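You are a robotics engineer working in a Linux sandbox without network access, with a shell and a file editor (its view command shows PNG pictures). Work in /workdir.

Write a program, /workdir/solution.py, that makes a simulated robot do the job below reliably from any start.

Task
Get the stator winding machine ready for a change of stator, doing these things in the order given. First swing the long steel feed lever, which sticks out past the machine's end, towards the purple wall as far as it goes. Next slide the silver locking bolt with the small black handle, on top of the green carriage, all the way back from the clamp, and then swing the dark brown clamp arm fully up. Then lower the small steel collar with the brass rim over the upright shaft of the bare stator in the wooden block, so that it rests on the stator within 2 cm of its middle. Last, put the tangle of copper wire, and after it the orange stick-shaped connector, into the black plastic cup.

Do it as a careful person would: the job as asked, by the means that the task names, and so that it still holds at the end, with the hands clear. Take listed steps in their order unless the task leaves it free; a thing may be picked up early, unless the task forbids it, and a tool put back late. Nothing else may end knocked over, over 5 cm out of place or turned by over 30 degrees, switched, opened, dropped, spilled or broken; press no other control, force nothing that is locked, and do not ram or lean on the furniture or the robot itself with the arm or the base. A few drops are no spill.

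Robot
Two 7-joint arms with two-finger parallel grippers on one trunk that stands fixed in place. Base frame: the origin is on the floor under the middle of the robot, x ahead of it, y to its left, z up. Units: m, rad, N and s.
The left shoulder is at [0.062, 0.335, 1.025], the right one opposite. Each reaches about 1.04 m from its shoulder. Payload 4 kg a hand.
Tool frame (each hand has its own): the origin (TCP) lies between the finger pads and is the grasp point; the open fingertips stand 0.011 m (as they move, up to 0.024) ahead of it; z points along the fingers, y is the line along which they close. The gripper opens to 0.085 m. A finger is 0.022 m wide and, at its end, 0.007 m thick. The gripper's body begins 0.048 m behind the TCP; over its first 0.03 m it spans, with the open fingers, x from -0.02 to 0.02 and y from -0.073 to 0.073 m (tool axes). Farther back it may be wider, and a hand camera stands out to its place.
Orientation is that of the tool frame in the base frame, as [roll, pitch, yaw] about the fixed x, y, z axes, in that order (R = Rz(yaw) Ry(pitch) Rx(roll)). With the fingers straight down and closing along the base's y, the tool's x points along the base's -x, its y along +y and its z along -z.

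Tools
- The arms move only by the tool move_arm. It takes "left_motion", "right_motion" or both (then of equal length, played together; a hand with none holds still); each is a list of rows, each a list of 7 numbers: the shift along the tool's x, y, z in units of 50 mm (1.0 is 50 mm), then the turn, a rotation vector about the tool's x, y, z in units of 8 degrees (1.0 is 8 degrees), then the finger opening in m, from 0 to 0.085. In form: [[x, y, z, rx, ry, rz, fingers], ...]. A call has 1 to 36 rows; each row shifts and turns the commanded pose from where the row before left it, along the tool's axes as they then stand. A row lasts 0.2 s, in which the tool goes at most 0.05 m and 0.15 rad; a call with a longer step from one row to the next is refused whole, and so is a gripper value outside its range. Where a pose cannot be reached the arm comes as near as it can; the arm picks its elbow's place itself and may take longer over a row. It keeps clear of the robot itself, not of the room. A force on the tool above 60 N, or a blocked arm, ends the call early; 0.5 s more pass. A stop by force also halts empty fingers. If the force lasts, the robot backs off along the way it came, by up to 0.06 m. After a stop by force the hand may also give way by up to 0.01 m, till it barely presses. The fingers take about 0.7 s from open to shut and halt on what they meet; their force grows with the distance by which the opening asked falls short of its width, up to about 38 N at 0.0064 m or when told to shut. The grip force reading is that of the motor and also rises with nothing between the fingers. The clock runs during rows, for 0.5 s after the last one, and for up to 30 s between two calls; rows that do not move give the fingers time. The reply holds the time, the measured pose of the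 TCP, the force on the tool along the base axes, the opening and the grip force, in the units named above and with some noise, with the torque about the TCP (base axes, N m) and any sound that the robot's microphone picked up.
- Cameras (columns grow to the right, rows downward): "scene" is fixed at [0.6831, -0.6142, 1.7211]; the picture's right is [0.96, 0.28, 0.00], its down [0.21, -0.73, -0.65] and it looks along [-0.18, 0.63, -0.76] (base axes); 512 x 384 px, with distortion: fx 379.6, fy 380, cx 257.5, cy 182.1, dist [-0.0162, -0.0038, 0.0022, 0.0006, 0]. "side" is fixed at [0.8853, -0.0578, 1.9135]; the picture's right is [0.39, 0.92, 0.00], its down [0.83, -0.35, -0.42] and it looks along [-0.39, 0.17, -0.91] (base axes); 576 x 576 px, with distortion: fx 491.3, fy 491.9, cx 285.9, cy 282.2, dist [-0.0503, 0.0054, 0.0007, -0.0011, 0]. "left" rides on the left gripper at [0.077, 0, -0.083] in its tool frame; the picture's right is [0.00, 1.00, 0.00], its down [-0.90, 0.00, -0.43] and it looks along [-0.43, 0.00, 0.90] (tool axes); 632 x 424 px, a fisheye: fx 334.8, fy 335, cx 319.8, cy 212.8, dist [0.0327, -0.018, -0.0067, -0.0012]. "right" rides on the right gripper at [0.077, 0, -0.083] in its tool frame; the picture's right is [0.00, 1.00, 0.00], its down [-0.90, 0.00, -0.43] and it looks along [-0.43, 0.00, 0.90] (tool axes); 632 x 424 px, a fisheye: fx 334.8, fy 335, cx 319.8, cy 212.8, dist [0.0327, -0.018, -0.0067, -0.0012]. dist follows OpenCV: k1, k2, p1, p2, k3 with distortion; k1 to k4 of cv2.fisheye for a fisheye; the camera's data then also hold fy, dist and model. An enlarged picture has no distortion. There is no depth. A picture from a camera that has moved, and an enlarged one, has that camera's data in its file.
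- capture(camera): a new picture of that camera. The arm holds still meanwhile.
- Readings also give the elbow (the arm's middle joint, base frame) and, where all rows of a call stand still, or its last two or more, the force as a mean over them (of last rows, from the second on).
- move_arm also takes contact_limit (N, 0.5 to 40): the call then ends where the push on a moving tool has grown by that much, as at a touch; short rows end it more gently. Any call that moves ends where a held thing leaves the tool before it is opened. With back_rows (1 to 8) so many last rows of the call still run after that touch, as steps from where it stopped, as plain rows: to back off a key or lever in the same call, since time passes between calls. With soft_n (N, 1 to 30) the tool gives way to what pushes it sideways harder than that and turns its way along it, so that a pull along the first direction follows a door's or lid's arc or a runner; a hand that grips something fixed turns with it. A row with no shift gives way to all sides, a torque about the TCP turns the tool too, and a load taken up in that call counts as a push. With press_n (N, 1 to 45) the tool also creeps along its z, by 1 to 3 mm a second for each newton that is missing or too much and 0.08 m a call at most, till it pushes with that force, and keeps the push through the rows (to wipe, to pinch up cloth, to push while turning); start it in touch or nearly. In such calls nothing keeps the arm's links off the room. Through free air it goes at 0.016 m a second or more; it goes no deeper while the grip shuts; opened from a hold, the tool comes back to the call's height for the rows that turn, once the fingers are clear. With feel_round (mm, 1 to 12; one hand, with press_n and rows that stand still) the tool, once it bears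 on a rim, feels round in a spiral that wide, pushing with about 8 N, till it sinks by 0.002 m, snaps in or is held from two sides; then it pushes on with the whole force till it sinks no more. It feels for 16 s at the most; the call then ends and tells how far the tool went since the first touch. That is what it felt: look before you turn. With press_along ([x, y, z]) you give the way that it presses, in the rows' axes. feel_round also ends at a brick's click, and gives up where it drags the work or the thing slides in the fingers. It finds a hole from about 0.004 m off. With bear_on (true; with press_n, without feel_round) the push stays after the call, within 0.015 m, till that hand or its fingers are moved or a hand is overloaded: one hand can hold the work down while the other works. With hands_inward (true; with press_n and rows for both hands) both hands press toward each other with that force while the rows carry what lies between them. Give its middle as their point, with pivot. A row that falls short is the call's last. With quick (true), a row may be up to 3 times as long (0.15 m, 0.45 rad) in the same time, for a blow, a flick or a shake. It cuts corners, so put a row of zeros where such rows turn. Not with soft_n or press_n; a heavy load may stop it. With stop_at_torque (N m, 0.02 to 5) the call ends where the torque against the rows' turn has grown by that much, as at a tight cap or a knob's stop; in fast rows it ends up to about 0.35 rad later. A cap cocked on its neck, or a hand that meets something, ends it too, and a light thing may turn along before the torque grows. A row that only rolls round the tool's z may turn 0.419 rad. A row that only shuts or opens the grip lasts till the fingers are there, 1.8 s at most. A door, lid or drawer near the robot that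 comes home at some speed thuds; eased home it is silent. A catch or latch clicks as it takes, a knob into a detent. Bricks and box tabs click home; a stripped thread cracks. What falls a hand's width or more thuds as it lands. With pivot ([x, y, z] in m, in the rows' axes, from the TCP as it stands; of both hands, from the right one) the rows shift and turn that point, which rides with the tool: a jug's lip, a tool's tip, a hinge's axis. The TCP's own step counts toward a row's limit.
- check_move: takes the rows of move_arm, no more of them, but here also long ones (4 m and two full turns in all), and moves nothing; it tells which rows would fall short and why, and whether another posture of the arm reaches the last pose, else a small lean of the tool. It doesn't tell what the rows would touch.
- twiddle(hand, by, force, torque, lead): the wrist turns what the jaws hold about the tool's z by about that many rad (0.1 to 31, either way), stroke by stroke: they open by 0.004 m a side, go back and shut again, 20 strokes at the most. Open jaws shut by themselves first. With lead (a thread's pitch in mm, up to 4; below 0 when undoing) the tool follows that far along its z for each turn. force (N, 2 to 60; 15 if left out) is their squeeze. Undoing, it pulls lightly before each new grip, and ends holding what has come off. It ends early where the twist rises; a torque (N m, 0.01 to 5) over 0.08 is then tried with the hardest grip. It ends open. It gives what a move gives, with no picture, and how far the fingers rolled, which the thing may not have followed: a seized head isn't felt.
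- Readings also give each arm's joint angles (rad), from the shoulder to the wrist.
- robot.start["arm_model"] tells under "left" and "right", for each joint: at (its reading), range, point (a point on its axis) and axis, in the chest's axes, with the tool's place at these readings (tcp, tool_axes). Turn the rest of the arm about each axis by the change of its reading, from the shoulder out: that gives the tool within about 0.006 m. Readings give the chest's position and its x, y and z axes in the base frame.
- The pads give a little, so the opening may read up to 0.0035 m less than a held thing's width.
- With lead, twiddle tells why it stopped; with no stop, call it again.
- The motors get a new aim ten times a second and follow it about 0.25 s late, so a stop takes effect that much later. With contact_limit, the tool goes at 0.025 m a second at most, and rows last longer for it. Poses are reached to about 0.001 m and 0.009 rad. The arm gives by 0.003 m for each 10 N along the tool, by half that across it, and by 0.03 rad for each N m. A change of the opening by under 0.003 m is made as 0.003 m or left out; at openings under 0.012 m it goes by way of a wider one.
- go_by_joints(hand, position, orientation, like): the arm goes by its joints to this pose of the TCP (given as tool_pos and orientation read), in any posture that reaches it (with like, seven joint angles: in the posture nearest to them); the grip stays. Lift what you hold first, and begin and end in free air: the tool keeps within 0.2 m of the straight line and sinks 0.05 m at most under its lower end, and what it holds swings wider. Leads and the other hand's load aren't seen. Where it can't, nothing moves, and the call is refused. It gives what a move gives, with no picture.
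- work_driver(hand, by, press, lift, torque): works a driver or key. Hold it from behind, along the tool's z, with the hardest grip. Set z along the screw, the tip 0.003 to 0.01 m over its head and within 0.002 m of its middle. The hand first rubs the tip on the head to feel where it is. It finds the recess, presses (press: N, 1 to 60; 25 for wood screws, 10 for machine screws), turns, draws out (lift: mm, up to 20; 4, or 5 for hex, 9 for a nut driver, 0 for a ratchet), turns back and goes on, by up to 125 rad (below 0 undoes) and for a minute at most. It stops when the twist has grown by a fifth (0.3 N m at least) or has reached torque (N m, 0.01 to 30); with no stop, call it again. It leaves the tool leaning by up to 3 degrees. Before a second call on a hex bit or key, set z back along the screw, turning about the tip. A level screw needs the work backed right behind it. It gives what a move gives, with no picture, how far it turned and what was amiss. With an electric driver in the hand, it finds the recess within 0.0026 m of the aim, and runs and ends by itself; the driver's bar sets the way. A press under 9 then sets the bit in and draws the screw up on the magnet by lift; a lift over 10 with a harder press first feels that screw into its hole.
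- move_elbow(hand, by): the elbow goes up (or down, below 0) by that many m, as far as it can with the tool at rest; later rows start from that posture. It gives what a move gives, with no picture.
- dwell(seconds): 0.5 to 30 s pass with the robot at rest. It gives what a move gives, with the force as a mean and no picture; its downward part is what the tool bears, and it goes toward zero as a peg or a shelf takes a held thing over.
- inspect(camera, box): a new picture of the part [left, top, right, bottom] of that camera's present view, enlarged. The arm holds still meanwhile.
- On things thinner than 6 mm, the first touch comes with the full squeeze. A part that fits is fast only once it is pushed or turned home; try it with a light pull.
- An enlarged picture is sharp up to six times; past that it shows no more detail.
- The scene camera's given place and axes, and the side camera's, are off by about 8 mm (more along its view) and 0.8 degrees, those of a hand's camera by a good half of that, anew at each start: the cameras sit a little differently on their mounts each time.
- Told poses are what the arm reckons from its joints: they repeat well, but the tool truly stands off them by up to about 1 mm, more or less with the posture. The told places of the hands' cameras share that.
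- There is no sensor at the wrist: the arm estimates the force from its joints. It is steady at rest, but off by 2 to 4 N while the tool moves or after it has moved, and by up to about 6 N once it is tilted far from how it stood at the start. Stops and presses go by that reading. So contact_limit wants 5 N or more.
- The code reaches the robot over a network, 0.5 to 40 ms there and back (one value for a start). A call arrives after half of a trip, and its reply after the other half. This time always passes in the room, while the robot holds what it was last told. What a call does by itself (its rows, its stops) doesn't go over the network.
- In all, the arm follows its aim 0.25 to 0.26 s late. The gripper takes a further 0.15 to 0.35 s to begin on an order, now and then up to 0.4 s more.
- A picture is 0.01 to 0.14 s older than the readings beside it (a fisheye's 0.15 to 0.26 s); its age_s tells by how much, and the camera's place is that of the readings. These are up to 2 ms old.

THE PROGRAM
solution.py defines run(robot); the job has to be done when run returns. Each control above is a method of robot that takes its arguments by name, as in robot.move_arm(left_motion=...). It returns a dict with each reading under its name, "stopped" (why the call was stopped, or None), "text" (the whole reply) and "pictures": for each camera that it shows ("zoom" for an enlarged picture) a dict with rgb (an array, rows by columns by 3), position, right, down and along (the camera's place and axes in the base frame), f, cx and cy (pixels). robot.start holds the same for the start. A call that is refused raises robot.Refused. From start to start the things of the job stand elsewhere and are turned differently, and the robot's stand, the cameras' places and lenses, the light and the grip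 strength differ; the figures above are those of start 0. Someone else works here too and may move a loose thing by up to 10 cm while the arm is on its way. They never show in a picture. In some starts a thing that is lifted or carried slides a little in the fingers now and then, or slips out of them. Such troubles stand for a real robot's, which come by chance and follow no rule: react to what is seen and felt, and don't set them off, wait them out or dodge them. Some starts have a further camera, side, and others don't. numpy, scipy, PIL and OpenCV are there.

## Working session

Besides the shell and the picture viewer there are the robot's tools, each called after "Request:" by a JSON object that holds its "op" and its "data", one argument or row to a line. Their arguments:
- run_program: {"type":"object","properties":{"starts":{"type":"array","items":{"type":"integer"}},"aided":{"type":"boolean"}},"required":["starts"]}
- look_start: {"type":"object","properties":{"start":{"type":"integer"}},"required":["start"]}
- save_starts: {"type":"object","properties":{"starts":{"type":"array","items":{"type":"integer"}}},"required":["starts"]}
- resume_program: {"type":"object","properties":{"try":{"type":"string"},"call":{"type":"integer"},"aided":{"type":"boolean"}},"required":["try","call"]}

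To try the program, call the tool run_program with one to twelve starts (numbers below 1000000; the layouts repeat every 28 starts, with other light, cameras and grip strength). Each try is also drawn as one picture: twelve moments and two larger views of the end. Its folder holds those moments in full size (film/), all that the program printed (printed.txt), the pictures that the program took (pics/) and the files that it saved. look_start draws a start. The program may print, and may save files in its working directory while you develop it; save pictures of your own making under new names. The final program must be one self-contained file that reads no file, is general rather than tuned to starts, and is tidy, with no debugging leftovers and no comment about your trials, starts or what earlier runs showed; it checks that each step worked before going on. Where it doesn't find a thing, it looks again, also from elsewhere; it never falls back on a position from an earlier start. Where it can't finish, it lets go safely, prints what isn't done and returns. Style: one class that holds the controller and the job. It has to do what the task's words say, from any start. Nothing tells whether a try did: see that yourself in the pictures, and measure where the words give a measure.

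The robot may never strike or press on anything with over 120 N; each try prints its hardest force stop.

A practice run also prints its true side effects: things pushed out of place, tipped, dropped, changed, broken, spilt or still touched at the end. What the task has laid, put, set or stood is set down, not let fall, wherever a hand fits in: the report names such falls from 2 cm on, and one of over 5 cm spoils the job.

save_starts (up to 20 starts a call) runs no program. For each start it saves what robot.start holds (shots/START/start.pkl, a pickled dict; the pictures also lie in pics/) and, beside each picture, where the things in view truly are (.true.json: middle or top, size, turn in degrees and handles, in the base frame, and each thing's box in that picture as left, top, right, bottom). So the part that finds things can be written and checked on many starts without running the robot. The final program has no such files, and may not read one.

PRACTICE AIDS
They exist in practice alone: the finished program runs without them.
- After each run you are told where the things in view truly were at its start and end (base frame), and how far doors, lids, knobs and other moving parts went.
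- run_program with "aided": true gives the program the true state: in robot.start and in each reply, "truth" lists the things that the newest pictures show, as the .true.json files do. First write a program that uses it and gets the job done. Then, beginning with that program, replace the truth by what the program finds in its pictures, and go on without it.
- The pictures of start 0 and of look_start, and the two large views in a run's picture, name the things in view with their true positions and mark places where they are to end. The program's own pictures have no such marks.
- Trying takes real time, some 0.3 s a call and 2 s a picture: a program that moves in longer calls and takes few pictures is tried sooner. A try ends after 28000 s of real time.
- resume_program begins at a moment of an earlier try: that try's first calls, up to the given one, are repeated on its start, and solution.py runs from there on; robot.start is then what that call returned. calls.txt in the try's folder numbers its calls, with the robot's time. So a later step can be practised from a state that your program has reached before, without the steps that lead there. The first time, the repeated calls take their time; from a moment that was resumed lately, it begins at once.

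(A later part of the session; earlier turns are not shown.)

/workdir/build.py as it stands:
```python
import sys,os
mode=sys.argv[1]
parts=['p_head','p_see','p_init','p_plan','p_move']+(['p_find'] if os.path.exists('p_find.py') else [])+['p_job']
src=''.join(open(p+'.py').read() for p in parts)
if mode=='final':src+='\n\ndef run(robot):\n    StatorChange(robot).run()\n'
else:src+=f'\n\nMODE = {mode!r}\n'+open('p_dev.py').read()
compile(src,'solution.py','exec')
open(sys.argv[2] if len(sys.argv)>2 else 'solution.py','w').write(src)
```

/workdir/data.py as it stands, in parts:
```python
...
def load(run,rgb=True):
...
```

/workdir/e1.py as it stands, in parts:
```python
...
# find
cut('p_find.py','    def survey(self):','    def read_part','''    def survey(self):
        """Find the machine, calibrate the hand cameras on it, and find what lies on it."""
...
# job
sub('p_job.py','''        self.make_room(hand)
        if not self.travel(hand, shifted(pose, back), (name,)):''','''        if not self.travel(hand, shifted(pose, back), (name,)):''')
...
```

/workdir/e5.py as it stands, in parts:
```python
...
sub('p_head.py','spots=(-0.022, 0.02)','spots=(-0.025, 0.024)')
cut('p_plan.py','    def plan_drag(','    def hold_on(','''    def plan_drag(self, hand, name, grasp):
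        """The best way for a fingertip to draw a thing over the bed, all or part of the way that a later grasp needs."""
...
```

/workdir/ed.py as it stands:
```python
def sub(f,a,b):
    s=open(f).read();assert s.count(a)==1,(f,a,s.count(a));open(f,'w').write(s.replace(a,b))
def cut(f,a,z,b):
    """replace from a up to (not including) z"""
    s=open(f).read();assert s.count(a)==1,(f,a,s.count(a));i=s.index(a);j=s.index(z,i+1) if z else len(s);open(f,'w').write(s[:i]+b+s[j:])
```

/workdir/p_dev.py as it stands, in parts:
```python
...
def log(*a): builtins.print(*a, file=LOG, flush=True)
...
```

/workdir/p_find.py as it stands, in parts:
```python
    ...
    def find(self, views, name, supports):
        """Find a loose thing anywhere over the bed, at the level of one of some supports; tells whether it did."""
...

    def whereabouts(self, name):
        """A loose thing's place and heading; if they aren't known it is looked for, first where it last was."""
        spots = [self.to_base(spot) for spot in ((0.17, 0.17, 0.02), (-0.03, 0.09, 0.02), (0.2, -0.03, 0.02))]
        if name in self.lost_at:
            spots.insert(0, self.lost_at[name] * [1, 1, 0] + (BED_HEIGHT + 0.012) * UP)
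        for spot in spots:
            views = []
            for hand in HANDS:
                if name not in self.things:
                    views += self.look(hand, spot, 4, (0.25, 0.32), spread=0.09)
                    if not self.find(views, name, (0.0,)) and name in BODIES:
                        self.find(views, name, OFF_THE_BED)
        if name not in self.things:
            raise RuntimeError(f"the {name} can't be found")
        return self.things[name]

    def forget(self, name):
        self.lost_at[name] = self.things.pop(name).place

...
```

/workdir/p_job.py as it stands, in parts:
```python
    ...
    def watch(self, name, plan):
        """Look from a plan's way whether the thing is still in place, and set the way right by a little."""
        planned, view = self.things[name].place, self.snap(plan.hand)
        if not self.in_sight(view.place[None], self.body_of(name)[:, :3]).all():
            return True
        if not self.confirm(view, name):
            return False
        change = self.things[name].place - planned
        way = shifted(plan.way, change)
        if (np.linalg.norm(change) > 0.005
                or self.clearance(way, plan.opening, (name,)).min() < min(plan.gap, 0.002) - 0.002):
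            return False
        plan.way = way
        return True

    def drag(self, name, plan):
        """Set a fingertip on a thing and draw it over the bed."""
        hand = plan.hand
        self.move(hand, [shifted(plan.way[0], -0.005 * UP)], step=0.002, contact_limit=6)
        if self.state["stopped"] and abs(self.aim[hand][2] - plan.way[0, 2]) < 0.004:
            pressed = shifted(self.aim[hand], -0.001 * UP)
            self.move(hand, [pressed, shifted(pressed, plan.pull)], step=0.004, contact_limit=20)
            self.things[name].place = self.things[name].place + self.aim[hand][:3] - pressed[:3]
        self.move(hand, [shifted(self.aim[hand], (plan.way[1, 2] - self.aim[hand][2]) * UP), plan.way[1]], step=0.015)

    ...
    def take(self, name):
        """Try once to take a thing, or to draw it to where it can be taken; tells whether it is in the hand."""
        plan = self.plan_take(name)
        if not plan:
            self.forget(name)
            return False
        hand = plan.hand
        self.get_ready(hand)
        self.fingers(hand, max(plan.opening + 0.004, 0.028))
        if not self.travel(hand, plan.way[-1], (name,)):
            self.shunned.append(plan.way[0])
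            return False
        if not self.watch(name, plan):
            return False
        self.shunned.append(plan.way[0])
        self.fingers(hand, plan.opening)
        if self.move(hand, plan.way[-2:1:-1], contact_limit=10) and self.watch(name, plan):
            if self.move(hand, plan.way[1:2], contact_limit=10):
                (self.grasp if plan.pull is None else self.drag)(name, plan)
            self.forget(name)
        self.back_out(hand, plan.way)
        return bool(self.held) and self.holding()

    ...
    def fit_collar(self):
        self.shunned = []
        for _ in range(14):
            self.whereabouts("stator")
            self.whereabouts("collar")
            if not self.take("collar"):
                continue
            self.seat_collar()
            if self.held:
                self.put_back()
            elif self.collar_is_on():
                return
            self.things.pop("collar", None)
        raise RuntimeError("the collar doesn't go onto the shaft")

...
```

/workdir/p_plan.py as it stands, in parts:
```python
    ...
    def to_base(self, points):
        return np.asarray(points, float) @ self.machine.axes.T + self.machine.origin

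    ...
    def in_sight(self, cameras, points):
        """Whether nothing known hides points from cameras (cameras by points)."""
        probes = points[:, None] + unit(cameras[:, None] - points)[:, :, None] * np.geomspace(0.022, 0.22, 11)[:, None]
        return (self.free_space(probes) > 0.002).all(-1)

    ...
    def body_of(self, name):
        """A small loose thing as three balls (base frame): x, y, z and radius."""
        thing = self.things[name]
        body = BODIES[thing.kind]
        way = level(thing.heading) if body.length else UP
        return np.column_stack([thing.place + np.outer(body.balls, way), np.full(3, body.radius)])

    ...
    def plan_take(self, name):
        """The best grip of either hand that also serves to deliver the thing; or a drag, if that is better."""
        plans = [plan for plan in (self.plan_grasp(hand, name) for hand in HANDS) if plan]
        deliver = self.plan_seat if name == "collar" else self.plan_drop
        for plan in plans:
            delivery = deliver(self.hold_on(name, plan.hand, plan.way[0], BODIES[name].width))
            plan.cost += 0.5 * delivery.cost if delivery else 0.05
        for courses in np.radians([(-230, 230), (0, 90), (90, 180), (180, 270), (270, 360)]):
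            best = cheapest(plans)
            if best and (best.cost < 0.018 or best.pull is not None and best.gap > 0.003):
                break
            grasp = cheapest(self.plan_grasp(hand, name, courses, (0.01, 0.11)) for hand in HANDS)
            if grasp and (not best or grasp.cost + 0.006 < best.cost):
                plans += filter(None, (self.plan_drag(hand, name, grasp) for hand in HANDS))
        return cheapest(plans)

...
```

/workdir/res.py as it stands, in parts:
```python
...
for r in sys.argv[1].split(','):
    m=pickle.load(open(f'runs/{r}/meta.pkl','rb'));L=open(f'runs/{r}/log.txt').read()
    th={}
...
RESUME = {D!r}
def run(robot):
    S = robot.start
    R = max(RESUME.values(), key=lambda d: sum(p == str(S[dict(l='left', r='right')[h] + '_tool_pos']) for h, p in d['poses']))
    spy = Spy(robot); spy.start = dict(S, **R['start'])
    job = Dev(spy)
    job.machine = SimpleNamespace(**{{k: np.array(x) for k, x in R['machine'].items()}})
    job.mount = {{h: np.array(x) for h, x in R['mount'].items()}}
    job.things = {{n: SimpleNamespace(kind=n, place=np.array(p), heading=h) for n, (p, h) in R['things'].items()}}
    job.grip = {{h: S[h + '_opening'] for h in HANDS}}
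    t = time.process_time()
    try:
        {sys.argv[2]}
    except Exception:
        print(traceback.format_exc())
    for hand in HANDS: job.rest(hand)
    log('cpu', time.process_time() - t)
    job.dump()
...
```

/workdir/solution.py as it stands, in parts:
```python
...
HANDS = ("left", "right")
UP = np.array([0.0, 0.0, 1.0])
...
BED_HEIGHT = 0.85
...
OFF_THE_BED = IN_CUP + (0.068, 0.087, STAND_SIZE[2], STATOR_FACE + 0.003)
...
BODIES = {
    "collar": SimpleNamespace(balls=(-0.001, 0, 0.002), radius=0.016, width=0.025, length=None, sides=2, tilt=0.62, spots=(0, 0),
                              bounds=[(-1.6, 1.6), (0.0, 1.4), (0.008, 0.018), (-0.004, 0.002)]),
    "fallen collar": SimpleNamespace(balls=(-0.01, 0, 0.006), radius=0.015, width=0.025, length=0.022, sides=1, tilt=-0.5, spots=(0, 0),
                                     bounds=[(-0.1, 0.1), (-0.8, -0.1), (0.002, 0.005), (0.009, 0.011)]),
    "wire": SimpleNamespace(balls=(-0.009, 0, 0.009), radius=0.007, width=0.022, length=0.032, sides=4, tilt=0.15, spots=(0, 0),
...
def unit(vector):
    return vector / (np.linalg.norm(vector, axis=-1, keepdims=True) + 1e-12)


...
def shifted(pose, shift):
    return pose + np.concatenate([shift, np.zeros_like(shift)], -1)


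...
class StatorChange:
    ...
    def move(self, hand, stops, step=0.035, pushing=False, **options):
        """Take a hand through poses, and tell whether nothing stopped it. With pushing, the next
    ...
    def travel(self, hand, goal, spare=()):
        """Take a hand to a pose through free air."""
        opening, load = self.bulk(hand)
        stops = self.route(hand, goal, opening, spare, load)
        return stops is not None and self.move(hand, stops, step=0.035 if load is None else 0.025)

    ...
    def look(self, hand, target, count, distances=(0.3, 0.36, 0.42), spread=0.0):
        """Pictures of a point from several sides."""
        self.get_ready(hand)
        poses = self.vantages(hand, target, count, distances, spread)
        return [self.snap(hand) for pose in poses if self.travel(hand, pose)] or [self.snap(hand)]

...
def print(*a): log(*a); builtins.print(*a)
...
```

```bash
cd /workdir && python3 - <<'EOF'
from ed import *
sub('p_plan.py','best.cost < 0.018 or','best.cost < 0.012 or')
sub('p_job.py','''        if not self.in_sight(view.place[None], self.body_of(name)[:, :3]).all():
''','''        if unit(view.place - planned)[2] < 0.55 or not self.in_sight(view.place[None], self.body_of(name)[:, :3]).all():
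''')
sub('p_job.py','''        if not self.travel(hand, plan.way[-1], (name,)):
            self.shunned.append(plan.way[0])
            return False
        if not self.watch(name, plan):
            return False
        self.shunned.append(plan.way[0])
''','''        self.shunned.append(plan.way[0])
        if not (self.travel(hand, plan.way[-1], (name,)) and self.watch(name, plan)):
            return False
''')
cut('p_job.py','        self.move(hand, [shifted(plan.way[0], -0.005 * UP)]','        self.move(hand, [shifted(self.aim[hand], (plan.way[1, 2]','''        self.move(hand, [shifted(plan.way[0], -0.004 * UP)], step=0.002, contact_limit=6)
        if self.aim[hand][2] < plan.way[0, 2] + 0.003:
            pressed = shifted(self.aim[hand], -0.001 * UP)
            self.move(hand, [pressed, shifted(pressed, plan.pull)], step=0.004, contact_limit=15)
            self.things[name].place = self.things[name].place + (self.aim[hand] - pressed)[:3] / 2
''')
cut('p_find.py','    def whereabouts(','    def forget','''    def search(self, views, name):
        """Find a loose thing in views, on the bed or else on something; tells whether it did."""
        return self.find(views, name, (0.0,)) or name in BODIES and self.find(views, name, OFF_THE_BED)

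    def whereabouts(self, name):
        """A loose thing's place and heading. If they aren't known it is looked for, first where it last was,
        and a small thing is then looked at closely."""
        spots = [self.to_base(spot) for spot in ((0.17, 0.17, 0.02), (-0.03, 0.09, 0.02), (0.2, -0.03, 0.02))]
        if name in self.lost_at:
            spots.insert(0, self.lost_at[name] * [1, 1, 0] + (BED_HEIGHT + 0.012) * UP)
        views = []
        for spot, hand in itertools.product(spots, HANDS):
            if name not in self.things:
                views = views[-4:] + self.look(hand, spot, 4, (0.25, 0.32), spread=0.09)
                if self.search(views, name) and name in BODIES:
                    self.search(self.look(hand, self.things.pop(name).place, 3, (0.2, 0.25), spread=0.015) + views, name)
        if name not in self.things:
            raise RuntimeError(f"the {name} can't be found")
        return self.things[name]

''')
EOF
python3 res.py 029_start47,029_start48,027_start17 "job.lost_at['connector'] = job.to_base([-0.08, 0.06, 0.0065]); job.put_in_cup('connector')"; sed -i 's/for _ in range(14):/for _ in range(5):/' solution.py
```

```text
(no output)
```

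Request:
{"op": "resume_program", "data": {
  "try": "029_start48",
  "call": 205,
  "aided": true
}}

```text
start 48: the program ran to its end; ended at 674 s after 84 calls; force stops 1, the hardest at 60 N; side effects: none; picture: runs/031_start48/film.png
truly, at the start (base frame, m): feed lever middle [0.6, -0.107, 0.932], turned to 56.0 degrees (shut 0.0, open 56.0); clamp locking bolt middle [0.876, 0.23, 1.04], slid to 0.055 (shut 0.0, open 0.055); shaft clamp middle [0.914, 0.278, 1.025], turned to -0.0 degrees (shut 0.0, open 115.0); shaft spacer collar middle [0.673, 0.083, 0.865], turned 56.0 degrees; bare stator middle [0.542, 0.033, 0.981], turned -45.0 degrees; copper wire wad middle [0.718, 0.245, 0.855], turned -16.0 degrees; canopy black top [0.63, 0.156, 0.854], turned -45.0 degrees; orange lead connector middle [0.609, -0.097, 0.856], turned -45.0 degrees; wooden stator stand middle [0.542, 0.033, 0.9], turned 45.0 degrees; fan canopy middle [0.63, 0.156, 0.87], turned -45.0 degrees
truly, at the end (base frame, m): feed lever middle [0.673, -0.193, 0.932], turned to -0.0 degrees (shut 0.0, open 56.0); clamp locking bolt middle [0.788, 0.142, 1.04], slid to 0.0 (shut 0.0, open 0.055); shaft clamp middle [0.828, 0.193, 1.045], turned to 115.0 degrees (shut 0.0, open 115.0); shaft spacer collar middle [0.508, 0.019, 0.993], turned 112.0 degrees; bare stator middle [0.508, 0.019, 0.981], turned -47.0 degrees; copper wire wad middle [0.63, 0.155, 0.859], turned -34.0 degrees; canopy black top [0.63, 0.156, 0.854], turned -45.0 degrees; orange lead connector middle [0.65, -0.02, 0.856], turned -45.0 degrees
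truly, parts that move: feed lever turns from 0 (shut) to 56 (open) degrees: 56 at the start, -0 to 56 on the way, -0 at the end; clamp locking bolt slides from 0 (shut) to 55 (open) mm: 55 at the start, -0 to 55 on the way, 0 at the end; shaft clamp turns from 0 (shut) to 115 (open) degrees: -0 at the start, -0 to 115 on the way, 115 at the end; stator slide slides from 0 (shut) to 70 (open) mm: 70 at the start, -0 to 70 on the way, -0 at the end; winding flyer turns from 0 (shut) to 360 (open) degrees: 0 at the start, 0 to 0 on the way, 0 at the end
Traceback (most recent call last):
  File "solution.py", line 1610, in run
    job.lost_at['connector'] = job.to_base([-0.08, 0.06, 0.0065]); job.put_in_cup('connector')
                                                                   ~~~~~~~~~~~~~~^^^^^^^^^^^^^
  File "solution.py", line 1483, in put_in_cup
    raise RuntimeError(f"the {name} doesn't get into the cup")
RuntimeError: the connector doesn't get into the cup
```

Request:
{"op": "resume_program", "data": {
  "try": "027_start17",
  "call": 166,
  "aided": true
}}

```text
start 17: the program ran to its end; ended at 564 s after 103 calls; force stops 1, the hardest at 60 N; side effects: canopy black was pushed out of place; picture: runs/032_start17/film.png
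truly, at the start (base frame, m): feed lever middle [0.565, -0.213, 0.932], turned to 56.0 degrees (shut 0.0, open 56.0); clamp locking bolt middle [0.841, 0.124, 1.04], slid to 0.055 (shut 0.0, open 0.055); shaft clamp middle [0.879, 0.173, 1.025], turned to -0.0 degrees (shut 0.0, open 115.0); shaft spacer collar middle [0.684, 0.048, 0.865], turned -45.0 degrees; bare stator middle [0.532, -0.048, 0.981], turned -45.0 degrees; copper wire wad middle [0.673, 0.164, 0.855], turned -45.0 degrees; canopy black top [0.62, 0.076, 0.854], turned -45.0 degrees; orange lead connector middle [0.573, -0.202, 0.856], turned -45.0 degrees; wooden stator stand middle [0.532, -0.048, 0.9], turned 45.0 degrees; fan canopy middle [0.62, 0.076, 0.87], turned -45.0 degrees
truly, at the end (base frame, m): feed lever middle [0.638, -0.299, 0.932], turned to 0.1 degrees (shut 0.0, open 56.0); clamp locking bolt middle [0.758, 0.041, 1.04], slid to 0.0075 (shut 0.0, open 0.055); shaft clamp middle [0.793, 0.087, 1.045], turned to 114.9 degrees (shut 0.0, open 115.0); shaft spacer collar middle [0.553, -0.009, 0.993], turned -65.0 degrees; bare stator middle [0.553, -0.009, 0.981], turned -54.0 degrees; copper wire wad middle [0.65, 0.124, 0.859], turned -64.0 degrees; canopy black top [0.654, 0.126, 0.854], turned -62.0 degrees; orange lead connector middle [0.647, -0.142, 0.856], turned -45.0 degrees; sealed varnish bottle middle [0.854, -0.245, 0.985], turned -117.0 degrees; open ball bearing middle [0.799, -0.151, 0.948], turned -25.0 degrees
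truly, parts that move: feed lever turns from 0 (shut) to 56 (open) degrees: 56 at the start, -0 to 56 on the way, 0.1 at the end; clamp locking bolt slides from 0 (shut) to 55 (open) mm: 55 at the start, -0 to 55 on the way, 7.5 at the end; shaft clamp turns from 0 (shut) to 115 (open) degrees: -0 at the start, -0 to 115 on the way, 114.9 at the end; stator slide slides from 0 (shut) to 70 (open) mm: 70 at the start, -0 to 70 on the way, 0.1 at the end; winding flyer turns from 0 (shut) to 360 (open) degrees: 0 at the start, 0 to 0 on the way, 0 at the end
Traceback (most recent call last):
  File "solution.py", line 1610, in run
    job.lost_at['connector'] = job.to_base([-0.08, 0.06, 0.0065]); job.put_in_cup('connector')
                                                                   ~~~~~~~~~~~~~~^^^^^^^^^^^^^
  File "solution.py", line 1479, in put_in_cup
    if self.in_cup(self.whereabouts(name).place):
                   ~~~~~~~~~~~~~~~~^^^^^^
  File "solution.py", line 1184, in whereabouts
    raise RuntimeError(f"the {name} can't be found")
RuntimeError: the connector can't be found
```

```bash
cd /workdir && cat > lg.sh <<'EOF'
#!/bin/bash
# condensed log: drop plain travel and snaps
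for r in "$@"; do echo "== $r"; awk '/plan_take/{on=1} /\* take/{print;on=0;next} (on||/^\*/)&&!/snap|fit_thing/{print}' runs/$r*/log.txt | sed 's/q\[[^]]*\]//; s/(left hand)://; s/(right hand)://' | cut -c1-170; done
EOF
chmod +x lg.sh; ./lg.sh 031 032
```

```text
== 031
* find connector True <c[ 0.649  -0.0162  0.8565] h45 q1.17> TRUE [0.65, -0.02, 0.856] yaw-45.0 tilt90 err[-1.   3.8  0.5] 
* find connector True <c[ 0.6542 -0.0112  0.8565] h44 q1.07> TRUE [0.65, -0.02, 0.856] yaw-45.0 tilt90 err[4.2 8.8 0.5] 
* plan_take connector <right [0.643, 0.01, 0.882, 0.309, -0.083, 0.75] o0.033 gap-0.6 c51.7 pull[-0.0149  0.0013  0.    ]>   
  [23] t450 l n17 [0.4869, 0.4886, 1.2068] F[0.5, -0.5, -0.4] o0.0321 g0.0    
  [24] t451 r n3 [0.5118, -0.3735, 1.2043] F[-0.1, -0.2, -1.0] o0.0372 g0.0    
  [25] t455 r n16 [0.5913, 0.0042, 0.9958] F[0.4, -0.6, 1.4] o0.0377 g0.0  stopped in row 16  the force on the tool passed its limit at 6  
* take connector False   
* plan_take connector None   
* take connector False   
* find connector True <c[ 0.6533 -0.013   0.8565] h45 q1.06> TRUE [0.65, -0.02, 0.856] yaw-45.0 tilt90 err[3.3 7.  0.5] 
* find connector True <c[ 0.654  -0.0112  0.8565] h44 q1.29> TRUE [0.65, -0.02, 0.856] yaw-45.0 tilt90 err[4.  8.8 0.5] 
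* plan_take connector None   
* take connector False   
* find connector True <c[ 0.6531 -0.013   0.8565] h45 q1.08> TRUE [0.65, -0.02, 0.856] yaw-45.0 tilt90 err[3.1 7.  0.5] 
* find connector True <c[ 0.6535 -0.0117  0.8565] h44 q1.25> TRUE [0.65, -0.02, 0.856] yaw-45.0 tilt90 err[3.5 8.3 0.5] 
* plan_take connector <left [0.637, 0.004, 0.881, 0.176, -0.22, 0.777] o0.033 gap-0.2 c49.6 pull[-0.0149  0.0016  0.    ]>   
  [69] t616 l n3 [0.6286, -0.0328, 1.0103] F[1.2, 0.2, 0.6] o0.0368 g0.1    
  [70] t618 l n7 [0.6209, 0.0279, 0.97] F[1.5, 0.6, 6.1] o0.0384 g0.1    
* watch connector True   
  [73] t620 l n3 [0.6201, 0.0286, 0.9704] F[-0.6, 0.1, 6.0] o0.034 g0.9    
  [74] t621 l n3 [0.6213, 0.0271, 0.9687] F[0.9, -0.3, 2.8] o0.034 g0.2  stopped in row 1  the force on the tool changed by as much as w  
  [75] t622 l n1 [0.6207, 0.0276, 0.9682] F[2.0, 0.7, 5.9] o0.034 g0.0    
* take connector False   
* plan_take connector <left [0.634, 0.001, 0.883, 0.029, -0.344, -2.3] o0.032 gap-0.8 c52.2 pull[-0.015   0.0009  0.    ]>   
  [76] t654 l n3 [0.6206, 0.0286, 0.9706] F[0.9, 0.7, 4.9] o0.0384 g0.6    
  [77] t659 l n19 [0.5825, 0.0519, 1.017] F[0.4, -0.6, 0.9] o0.0368 g0.1    
  [78] t663 l n19 [0.6313, 0.0304, 0.9734] F[-3.8, 4.4, 13.8] o0.0377 g3.2    
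* confirm connector True  TRUE [0.65, -0.02, 0.856] yaw-45.0 tilt90 err[3.1 8.5 0.5] 
* watch connector True   
  [81] t666 l n3 [0.6313, 0.0311, 0.9732] F[-3.7, 5.2, 13.1] o0.0332 g2.7    
  [82] t667 l n4 [0.6318, 0.031, 0.9734] F[-0.8, 1.4, 4.2] o0.0323 g0.0  stopped in row 1  the force on the tool changed by as much as w  
  [83] t668 l n1 [0.6318, 0.031, 0.9734] F[-2.5, 3.2, 10.9] o0.0328 g1.4    
* take connector False   
== 032
* find connector False  TRUE [0.647, -0.142, 0.856] yaw-45.0 tilt90 
* find connector False  TRUE [0.647, -0.142, 0.856] yaw-45.0 tilt90 
* find connector False  TRUE [0.647, -0.142, 0.856] yaw-45.0 tilt90 
* find connector False  TRUE [0.647, -0.142, 0.856] yaw-45.0 tilt90 
* find connector False  TRUE [0.647, -0.142, 0.856] yaw-45.0 tilt90 
* find connector False  TRUE [0.647, -0.142, 0.856] yaw-45.0 tilt90 
* find connector False  TRUE [0.647, -0.142, 0.856] yaw-45.0 tilt90 
* find connector False  TRUE [0.647, -0.142, 0.856] yaw-45.0 tilt90 
* find connector False  TRUE [0.647, -0.142, 0.856] yaw-45.0 tilt90 
* find connector False  TRUE [0.647, -0.142, 0.856] yaw-45.0 tilt90 
* find connector False  TRUE [0.647, -0.142, 0.856] yaw-45.0 tilt90 
* find connector False  TRUE [0.647, -0.142, 0.856] yaw-45.0 tilt90 
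* find connector False  TRUE [0.647, -0.142, 0.856] yaw-45.0 tilt90 
* find connector False  TRUE [0.647, -0.142, 0.856] yaw-45.0 tilt90 
* find connector False  TRUE [0.647, -0.142, 0.856] yaw-45.0 tilt90 
* find connector False  TRUE [0.647, -0.142, 0.856] yaw-45.0 tilt90 
```

```bash
cd /workdir && python3 - <<'EOF'
import pickle
for r in('029_start47','029_start48','027_start17','030_start47','031_start48','032_start17'):print(r,pickle.load(open(f'runs/{r}/meta.pkl','rb'))['machine']['origin'])
from ed import *
sub('res.py',"R = max(RESUME.values(), key=lambda d: sum(p == str(S[dict(l='left', r='right')[h] + '_tool_pos']) for h, p in d['poses']))","R = min(RESUME.values(), key=lambda d: sum(min(np.abs(np.array(eval(p)) - S[hand + '_tool_pos']).sum() for h, p in d['poses'] if h == hand[0]) for hand in HANDS))")
sub('res.py',"    t = time.process_time()\n","    t = time.process_time(); builtins.print('origin', job.machine.origin)\n")
EOF
python3 res.py 029_start47,029_start48,027_start17 "job.lost_at['connector'] = job.to_base([-0.08, 0.06, 0.0065]); job.put_in_cup('connector')"; sed -i 's/for _ in range(14):/for _ in range(5):/' solution.py
```

```text
029_start47 [ 0.64275 -0.07975  0.85   ]
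029_start48 [ 0.71725 -0.08225  0.85   ]
027_start17 [ 0.6825 -0.187   0.85  ]
030_start47 [ 0.64275 -0.07975  0.85   ]
031_start48 [ 0.64275 -0.07975  0.85   ]
032_start17 [ 0.64275 -0.07975  0.85   ]
```

Request:
{"op": "resume_program", "data": {
  "try": "029_start48",
  "call": 205,
  "aided": true
}}

```text
start 48: the program ran to its end; ended at 698 s after 122 calls; force stops 0; side effects: none; picture: runs/033_start48/film.png
truly, at the start (base frame, m): feed lever middle [0.6, -0.107, 0.932], turned to 56.0 degrees (shut 0.0, open 56.0); clamp locking bolt middle [0.876, 0.23, 1.04], slid to 0.055 (shut 0.0, open 0.055); shaft clamp middle [0.914, 0.278, 1.025], turned to -0.0 degrees (shut 0.0, open 115.0); shaft spacer collar middle [0.673, 0.083, 0.865], turned 56.0 degrees; bare stator middle [0.542, 0.033, 0.981], turned -45.0 degrees; copper wire wad middle [0.718, 0.245, 0.855], turned -16.0 degrees; canopy black top [0.63, 0.156, 0.854], turned -45.0 degrees; orange lead connector middle [0.609, -0.097, 0.856], turned -45.0 degrees; wooden stator stand middle [0.542, 0.033, 0.9], turned 45.0 degrees; fan canopy middle [0.63, 0.156, 0.87], turned -45.0 degrees
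truly, at the end (base frame, m): feed lever middle [0.673, -0.193, 0.932], turned to 0.0 degrees (shut 0.0, open 56.0); clamp locking bolt middle [0.788, 0.142, 1.04], slid to 0.0 (shut 0.0, open 0.055); shaft clamp middle [0.828, 0.193, 1.045], turned to 115.0 degrees (shut 0.0, open 115.0); shaft spacer collar middle [0.542, 0.032, 0.993], turned 113.0 degrees; bare stator middle [0.542, 0.033, 0.981], turned -45.0 degrees; copper wire wad middle [0.63, 0.155, 0.859], turned -34.0 degrees; canopy black top [0.63, 0.156, 0.854], turned -45.0 degrees; orange lead connector middle [0.651, -0.014, 0.856], turned -49.0 degrees
truly, parts that move: feed lever turns from 0 (shut) to 56 (open) degrees: 56 at the start, -0 to 56 on the way, 0 at the end; clamp locking bolt slides from 0 (shut) to 55 (open) mm: 55 at the start, 0 to 55 on the way, 0 at the end; shaft clamp turns from 0 (shut) to 115 (open) degrees: -0 at the start, -0 to 115 on the way, 115 at the end; stator slide slides from 0 (shut) to 70 (open) mm: -0 at the start, -0 to -0 on the way, 0 at the end
origin [ 0.7172 -0.0822  0.85  ]
Traceback (most recent call last):
  File "solution.py", line 1610, in run
    job.lost_at['connector'] = job.to_base([-0.08, 0.06, 0.0065]); job.put_in_cup('connector')
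                                                                   ~~~~~~~~~~~~~~^^^^^^^^^^^^^
  File "solution.py", line 1483, in put_in_cup
    raise RuntimeError(f"the {name} doesn't get into the cup")
RuntimeError: the connector doesn't get into the cup
```

Request:
{"op": "resume_program", "data": {
  "try": "027_start17",
  "call": 166,
  "aided": true
}}

```text
start 17: the program ran to its end; ended at 565 s after 99 calls; force stops 0; side effects: canopy black tipped; stator tipped; stator stand tipped; shaft collar tipped; canopy black on the floor; stator on the floor; picture: runs/034_start17/film.png
truly, at the start (base frame, m): feed lever middle [0.565, -0.213, 0.932], turned to 56.0 degrees (shut 0.0, open 56.0); clamp locking bolt middle [0.841, 0.124, 1.04], slid to 0.055 (shut 0.0, open 0.055); shaft clamp middle [0.879, 0.173, 1.025], turned to -0.0 degrees (shut 0.0, open 115.0); shaft spacer collar middle [0.684, 0.048, 0.865], turned -45.0 degrees; bare stator middle [0.532, -0.048, 0.981], turned -45.0 degrees; copper wire wad middle [0.673, 0.164, 0.855], turned -45.0 degrees; canopy black top [0.62, 0.076, 0.854], turned -45.0 degrees; orange lead connector middle [0.573, -0.202, 0.856], turned -45.0 degrees; wooden stator stand middle [0.532, -0.048, 0.9], turned 45.0 degrees; fan canopy middle [0.62, 0.076, 0.87], turned -45.0 degrees
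truly, at the end (base frame, m): feed lever middle [0.638, -0.299, 0.932], turned to 0.0 degrees (shut 0.0, open 56.0); clamp locking bolt middle [0.758, 0.041, 1.04], slid to 0.0075 (shut 0.0, open 0.055); shaft clamp middle [0.793, 0.087, 1.045], turned to 114.9 degrees (shut 0.0, open 115.0); shaft spacer collar middle [0.375, 0.348, 0.019], turned -49.0 degrees; bare stator middle [0.386, 0.309, 0.051], turned -28.0 degrees; copper wire wad middle [0.857, 0.904, 0.005], turned -53.0 degrees; canopy black top [0.675, 0.522, 0.036], turned 157.0 degrees; orange lead connector middle [0.647, -0.142, 0.856], turned -45.0 degrees; sealed varnish bottle middle [0.854, -0.245, 0.985], turned -117.0 degrees; open ball bearing middle [0.799, -0.151, 0.948], turned -25.0 degrees
truly, parts that move: feed lever turns from 0 (shut) to 56 (open) degrees: 56 at the start, -0 to 56 on the way, 0 at the end; clamp locking bolt slides from 0 (shut) to 55 (open) mm: 55 at the start, 0 to 55 on the way, 7.5 at the end; shaft clamp turns from 0 (shut) to 115 (open) degrees: -0 at the start, -0 to 115 on the way, 114.9 at the end; stator slide slides from 0 (shut) to 70 (open) mm: -0 at the start, -0 to -0 on the way, 0 at the end; winding flyer turns from 0 (shut) to 360 (open) degrees: 0 at the start, 0 to 0 on the way, 0 at the end
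origin [ 0.6427 -0.0797  0.85  ]
Traceback (most recent call last):
  File "solution.py", line 1610, in run
    job.lost_at['connector'] = job.to_base([-0.08, 0.06, 0.0065]); job.put_in_cup('connector')
                                                                   ~~~~~~~~~~~~~~^^^^^^^^^^^^^
  File "solution.py", line 1479, in put_in_cup
    if self.in_cup(self.whereabouts(name).place):
                   ~~~~~~~~~~~~~~~~^^^^^^
  File "solution.py", line 1184, in whereabouts
    raise RuntimeError(f"the {name} can't be found")
RuntimeError: the connector can't be found
```

```bash
cd /workdir && ./lg.sh 033 034
```

```text
== 033
* find connector True <c[ 0.6524 -0.0159  0.8565] h46 q1.47> TRUE [0.65, -0.02, 0.856] yaw-45.0 tilt90 err[2.4 4.1 0.5] 
* find connector True <c[ 0.6526 -0.0158  0.8565] h45 q1.70> TRUE [0.65, -0.02, 0.856] yaw-45.0 tilt90 err[2.6 4.2 0.5] 
* plan_take connector <right [0.632, -0.039, 0.904, 0.803, 0.946, -0.598] o0.060 gap3.8 c29.6 pull[-0.0446 -0.0628  0.    ]>   
  [16] t420 l n30 [0.4819, 0.4895, 1.2038] F[1.0, -0.3, -0.7] o0.0321 g0.1    
  [17] t422 r n3 [0.4986, -0.451, 1.2045] F[0.8, -0.1, 0.0] o0.0631 g0.1    
  [18] t425 r n13 [0.5903, -0.0877, 0.9614] F[1.6, -1.5, -0.6] o0.0631 g0.2    
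* watch connector True   
  [21] t427 r n3 [0.59, -0.0874, 0.961] F[1.0, -2.3, -0.6] o0.0592 g0.0    
  [22] t431 r n3 [0.6215, -0.0484, 0.9144] F[1.0, -3.0, -0.8] o0.0592 g0.1    
* watch connector True   
  [25] t433 r n1 [0.6325, -0.0384, 0.9107] F[0.8, -1.5, -1.4] o0.0592 g0.0    
  [26] t434 r n6 [0.6311, -0.0401, 0.9007] F[-0.4, -3.2, 2.9] o0.0596 g0.0    
  [27] t438 r n21 [0.6112, -0.0694, 0.8999] F[0.8, -2.0, 1.2] o0.0596 g1.0  stopped in row 13  the force on the tool changed by as much as  
  [28] t439 r n4 [0.6315, -0.0374, 0.9094] F[0.8, -1.7, -0.7] o0.0592 g0.0    
* drag connector None   
  [29] t441 r n8 [0.5897, -0.0873, 0.9623] F[1.2, -1.6, -0.8] o0.0592 g0.0    
* take connector False   
* find connector True <c[ 0.6507 -0.0169  0.8565] h48 q1.32> TRUE [0.65, -0.019, 0.856] yaw-43.0 tilt90 err[0.7 2.1 0.5] 
* find connector True <c[ 0.6507 -0.0169  0.8565] h48 q1.32> TRUE [0.65, -0.019, 0.856] yaw-43.0 tilt90 err[0.7 2.1 0.5] 
* plan_take connector <right [0.631, -0.041, 0.903, 0.748, 1.014, -0.442] o0.055 gap3.7 c34.0 pull[-0.0446 -0.0507  0.    ]>   
  [45] t484 l n24 [0.4839, 0.489, 1.2042] F[1.0, -1.7, -0.5] o0.0321 g0.1    
  [46] t486 r n3 [0.4991, -0.4517, 1.2045] F[-0.7, -0.1, -1.8] o0.0592 g0.1    
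  [47] t490 r n19 [0.6022, -0.1191, 0.9155] F[0.6, -2.4, -0.9] o0.0592 g0.0    
* watch connector True   
  [50] t492 r n3 [0.602, -0.1192, 0.9154] F[0.6, -2.8, -0.6] o0.0552 g0.0    
  [51] t495 r n3 [0.623, -0.0525, 0.9085] F[1.2, -2.1, -0.6] o0.0552 g0.1    
* watch connector True   
  [54] t498 r n1 [0.6315, -0.041, 0.9091] F[1.1, -0.8, -1.7] o0.0552 g0.1    
  [55] t499 r n6 [0.6316, -0.0413, 0.8998] F[2.1, -3.5, 1.4] o0.0556 g0.0    
  [56] t502 r n18 [0.6102, -0.0619, 0.8997] F[-0.1, -1.0, 2.2] o0.0556 g1.2  stopped in row 11  the force on the tool changed by as much as  
  [57] t503 r n4 [0.6323, -0.0417, 0.9067] F[0.7, -2.2, -0.5] o0.0552 g0.0    
* drag connector None   
  [58] t506 r n10 [0.6027, -0.1184, 0.9174] F[2.1, -1.0, -1.5] o0.0552 g0.2    
* take connector False   
* find connector True <c[ 0.6538 -0.0175  0.8565] h222 q1.11> TRUE [0.65, -0.021, 0.856] yaw-49.0 tilt90 err[3.8 3.5 0.5] 
* find connector True <c[ 0.6539 -0.0176  0.8565] h42 q1.34> TRUE [0.65, -0.021, 0.856] yaw-49.0 tilt90 err[3.9 3.4 0.5] 
* plan_take connector <left [0.669, 0.003, 0.88, -0.072, -0.956, -0.532] o0.000 gap2.4 c22.9 pull[0.0223 0.0933 0.    ]>   
  [74] t561 l n3 [0.5427, -0.0687, 1.0598] F[1.0, 0.4, -0.1] o0.028 g0.0    
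  [75] t566 l n19 [0.5142, 0.0769, 1.1699] F[-0.8, 0.4, 2.9] o0.028 g0.1    
  [76] t570 l n19 [0.6711, 0.0796, 0.9099] F[0.6, 1.0, 1.2] o0.028 g0.0    
* confirm connector True  TRUE [0.65, -0.021, 0.856] yaw-49.0 tilt90 err[-0.8 -1.1  0.5] 
* watch connector False   
* take connector False   
* plan_take connector <left [0.671, 0.009, 0.884, 0.055, -1.029, -0.3] o0.000 gap2.0 c27.3 pull[0.028  0.0956 0.    ]>   
  [79] t602 l n3 [0.6708, 0.0799, 0.9101] F[0.7, 0.5, 0.9] o0.028 g0.1    
  [80] t603 l n3 [0.6713, 0.0884, 0.9192] F[1.1, -1.4, 1.5] o0.028 g0.1    
* watch connector True   
  [83] t606 l n3 [0.6713, 0.0882, 0.919] F[1.1, -1.5, 2.1] o0.0 g28.3    
  [84] t609 l n3 [0.6701, 0.0209, 0.897] F[0.2, -1.1, 2.0] o0.0 g28.3    
* watch connector True   
  [87] t611 l n1 [0.6712, 0.0091, 0.89] F[0.7, 1.0, 2.7] o0.0 g28.6    
  [88] t613 l n6 [0.6709, 0.0083, 0.8814] F[1.6, -0.2, 4.7] o0.0 g28.5    
  [89] t619 l n26 [0.6998, 0.1031, 0.8809] F[2.1, 0.2, 1.6] o0.0 g28.1    
  [90] t621 l n8 [0.6702, 0.0082, 0.89] F[1.4, 0.3, 0.2] o0.0 g28.7    
* drag connector None   
  [91] t623 l n8 [0.6722, 0.0869, 0.9187] F[0.0, -0.3, 0.2] o0.0 g28.7    
* take connector False   
* find connector True <c[ 0.6545 -0.0102  0.8565] h41 q1.66> TRUE [0.651, -0.014, 0.856] yaw-49.0 tilt90 err[3.5 3.8 0.5] 
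* find connector True <c[ 0.6545 -0.0102  0.8565] h41 q1.68> TRUE [0.651, -0.014, 0.856] yaw-49.0 tilt90 err[3.5 3.8 0.5] 
* plan_take connector <left [0.659, -0.013, 0.911, -0.148, -1.054, -0.386] o0.080 gap5.3 c22.3 pull[0.0246 0.0853 0.    ]>   
  [113] t680 l n3 [0.6496, 0.1129, 0.9539] F[0.5, -1.7, -0.4] o0.084 g0.0    
  [114] t684 l n13 [0.6897, 0.0656, 0.92] F[-0.3, -1.2, 2.1] o0.084 g0.0    
* watch connector True   
  [117] t686 l n3 [0.6895, 0.0655, 0.9209] F[-0.1, -1.2, 2.7] o0.0799 g0.1    
  [118] t690 l n3 [0.6607, 0.0015, 0.9187] F[1.5, -0.9, 1.6] o0.0799 g0.1    
* confirm connector False  TRUE [0.651, -0.014, 0.856] yaw-49.0 tilt90 
* watch connector False   
  [121] t693 l n8 [0.6894, 0.0652, 0.9205] F[0.8, -0.3, 1.4] o0.0799 g0.0    
* take connector False   
== 034
* find connector False  TRUE [0.647, -0.142, 0.856] yaw-45.0 tilt90 
* find connector False  TRUE [0.647, -0.142, 0.856] yaw-45.0 tilt90 
* find connector False  TRUE [0.647, -0.142, 0.856] yaw-45.0 tilt90 
* find connector False  TRUE [0.647, -0.142, 0.856] yaw-45.0 tilt90 
* find connector False  TRUE [0.647, -0.142, 0.856] yaw-45.0 tilt90 
* find connector False  TRUE [0.647, -0.142, 0.856] yaw-45.0 tilt90 
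* find connector False  TRUE [0.647, -0.142, 0.856] yaw-45.0 tilt90 
* find connector False  TRUE [0.647, -0.142, 0.856] yaw-45.0 tilt90 
* find connector False  TRUE [0.647, -0.142, 0.856] yaw-45.0 tilt90 
* find connector False  TRUE [0.647, -0.142, 0.856] yaw-45.0 tilt90 
* find connector False  TRUE [0.647, -0.142, 0.856] yaw-45.0 tilt90 
* find connector False  TRUE [0.647, -0.142, 0.856] yaw-45.0 tilt90 
* find connector False  TRUE [0.647, -0.142, 0.856] yaw-45.0 tilt90 
* find connector False  TRUE [0.647, -0.142, 0.856] yaw-45.0 tilt90 
* find connector False  TRUE [0.647, -0.142, 0.856] yaw-45.0 tilt90 
* find connector False  TRUE [0.647, -0.142, 0.856] yaw-45.0 tilt90 
```

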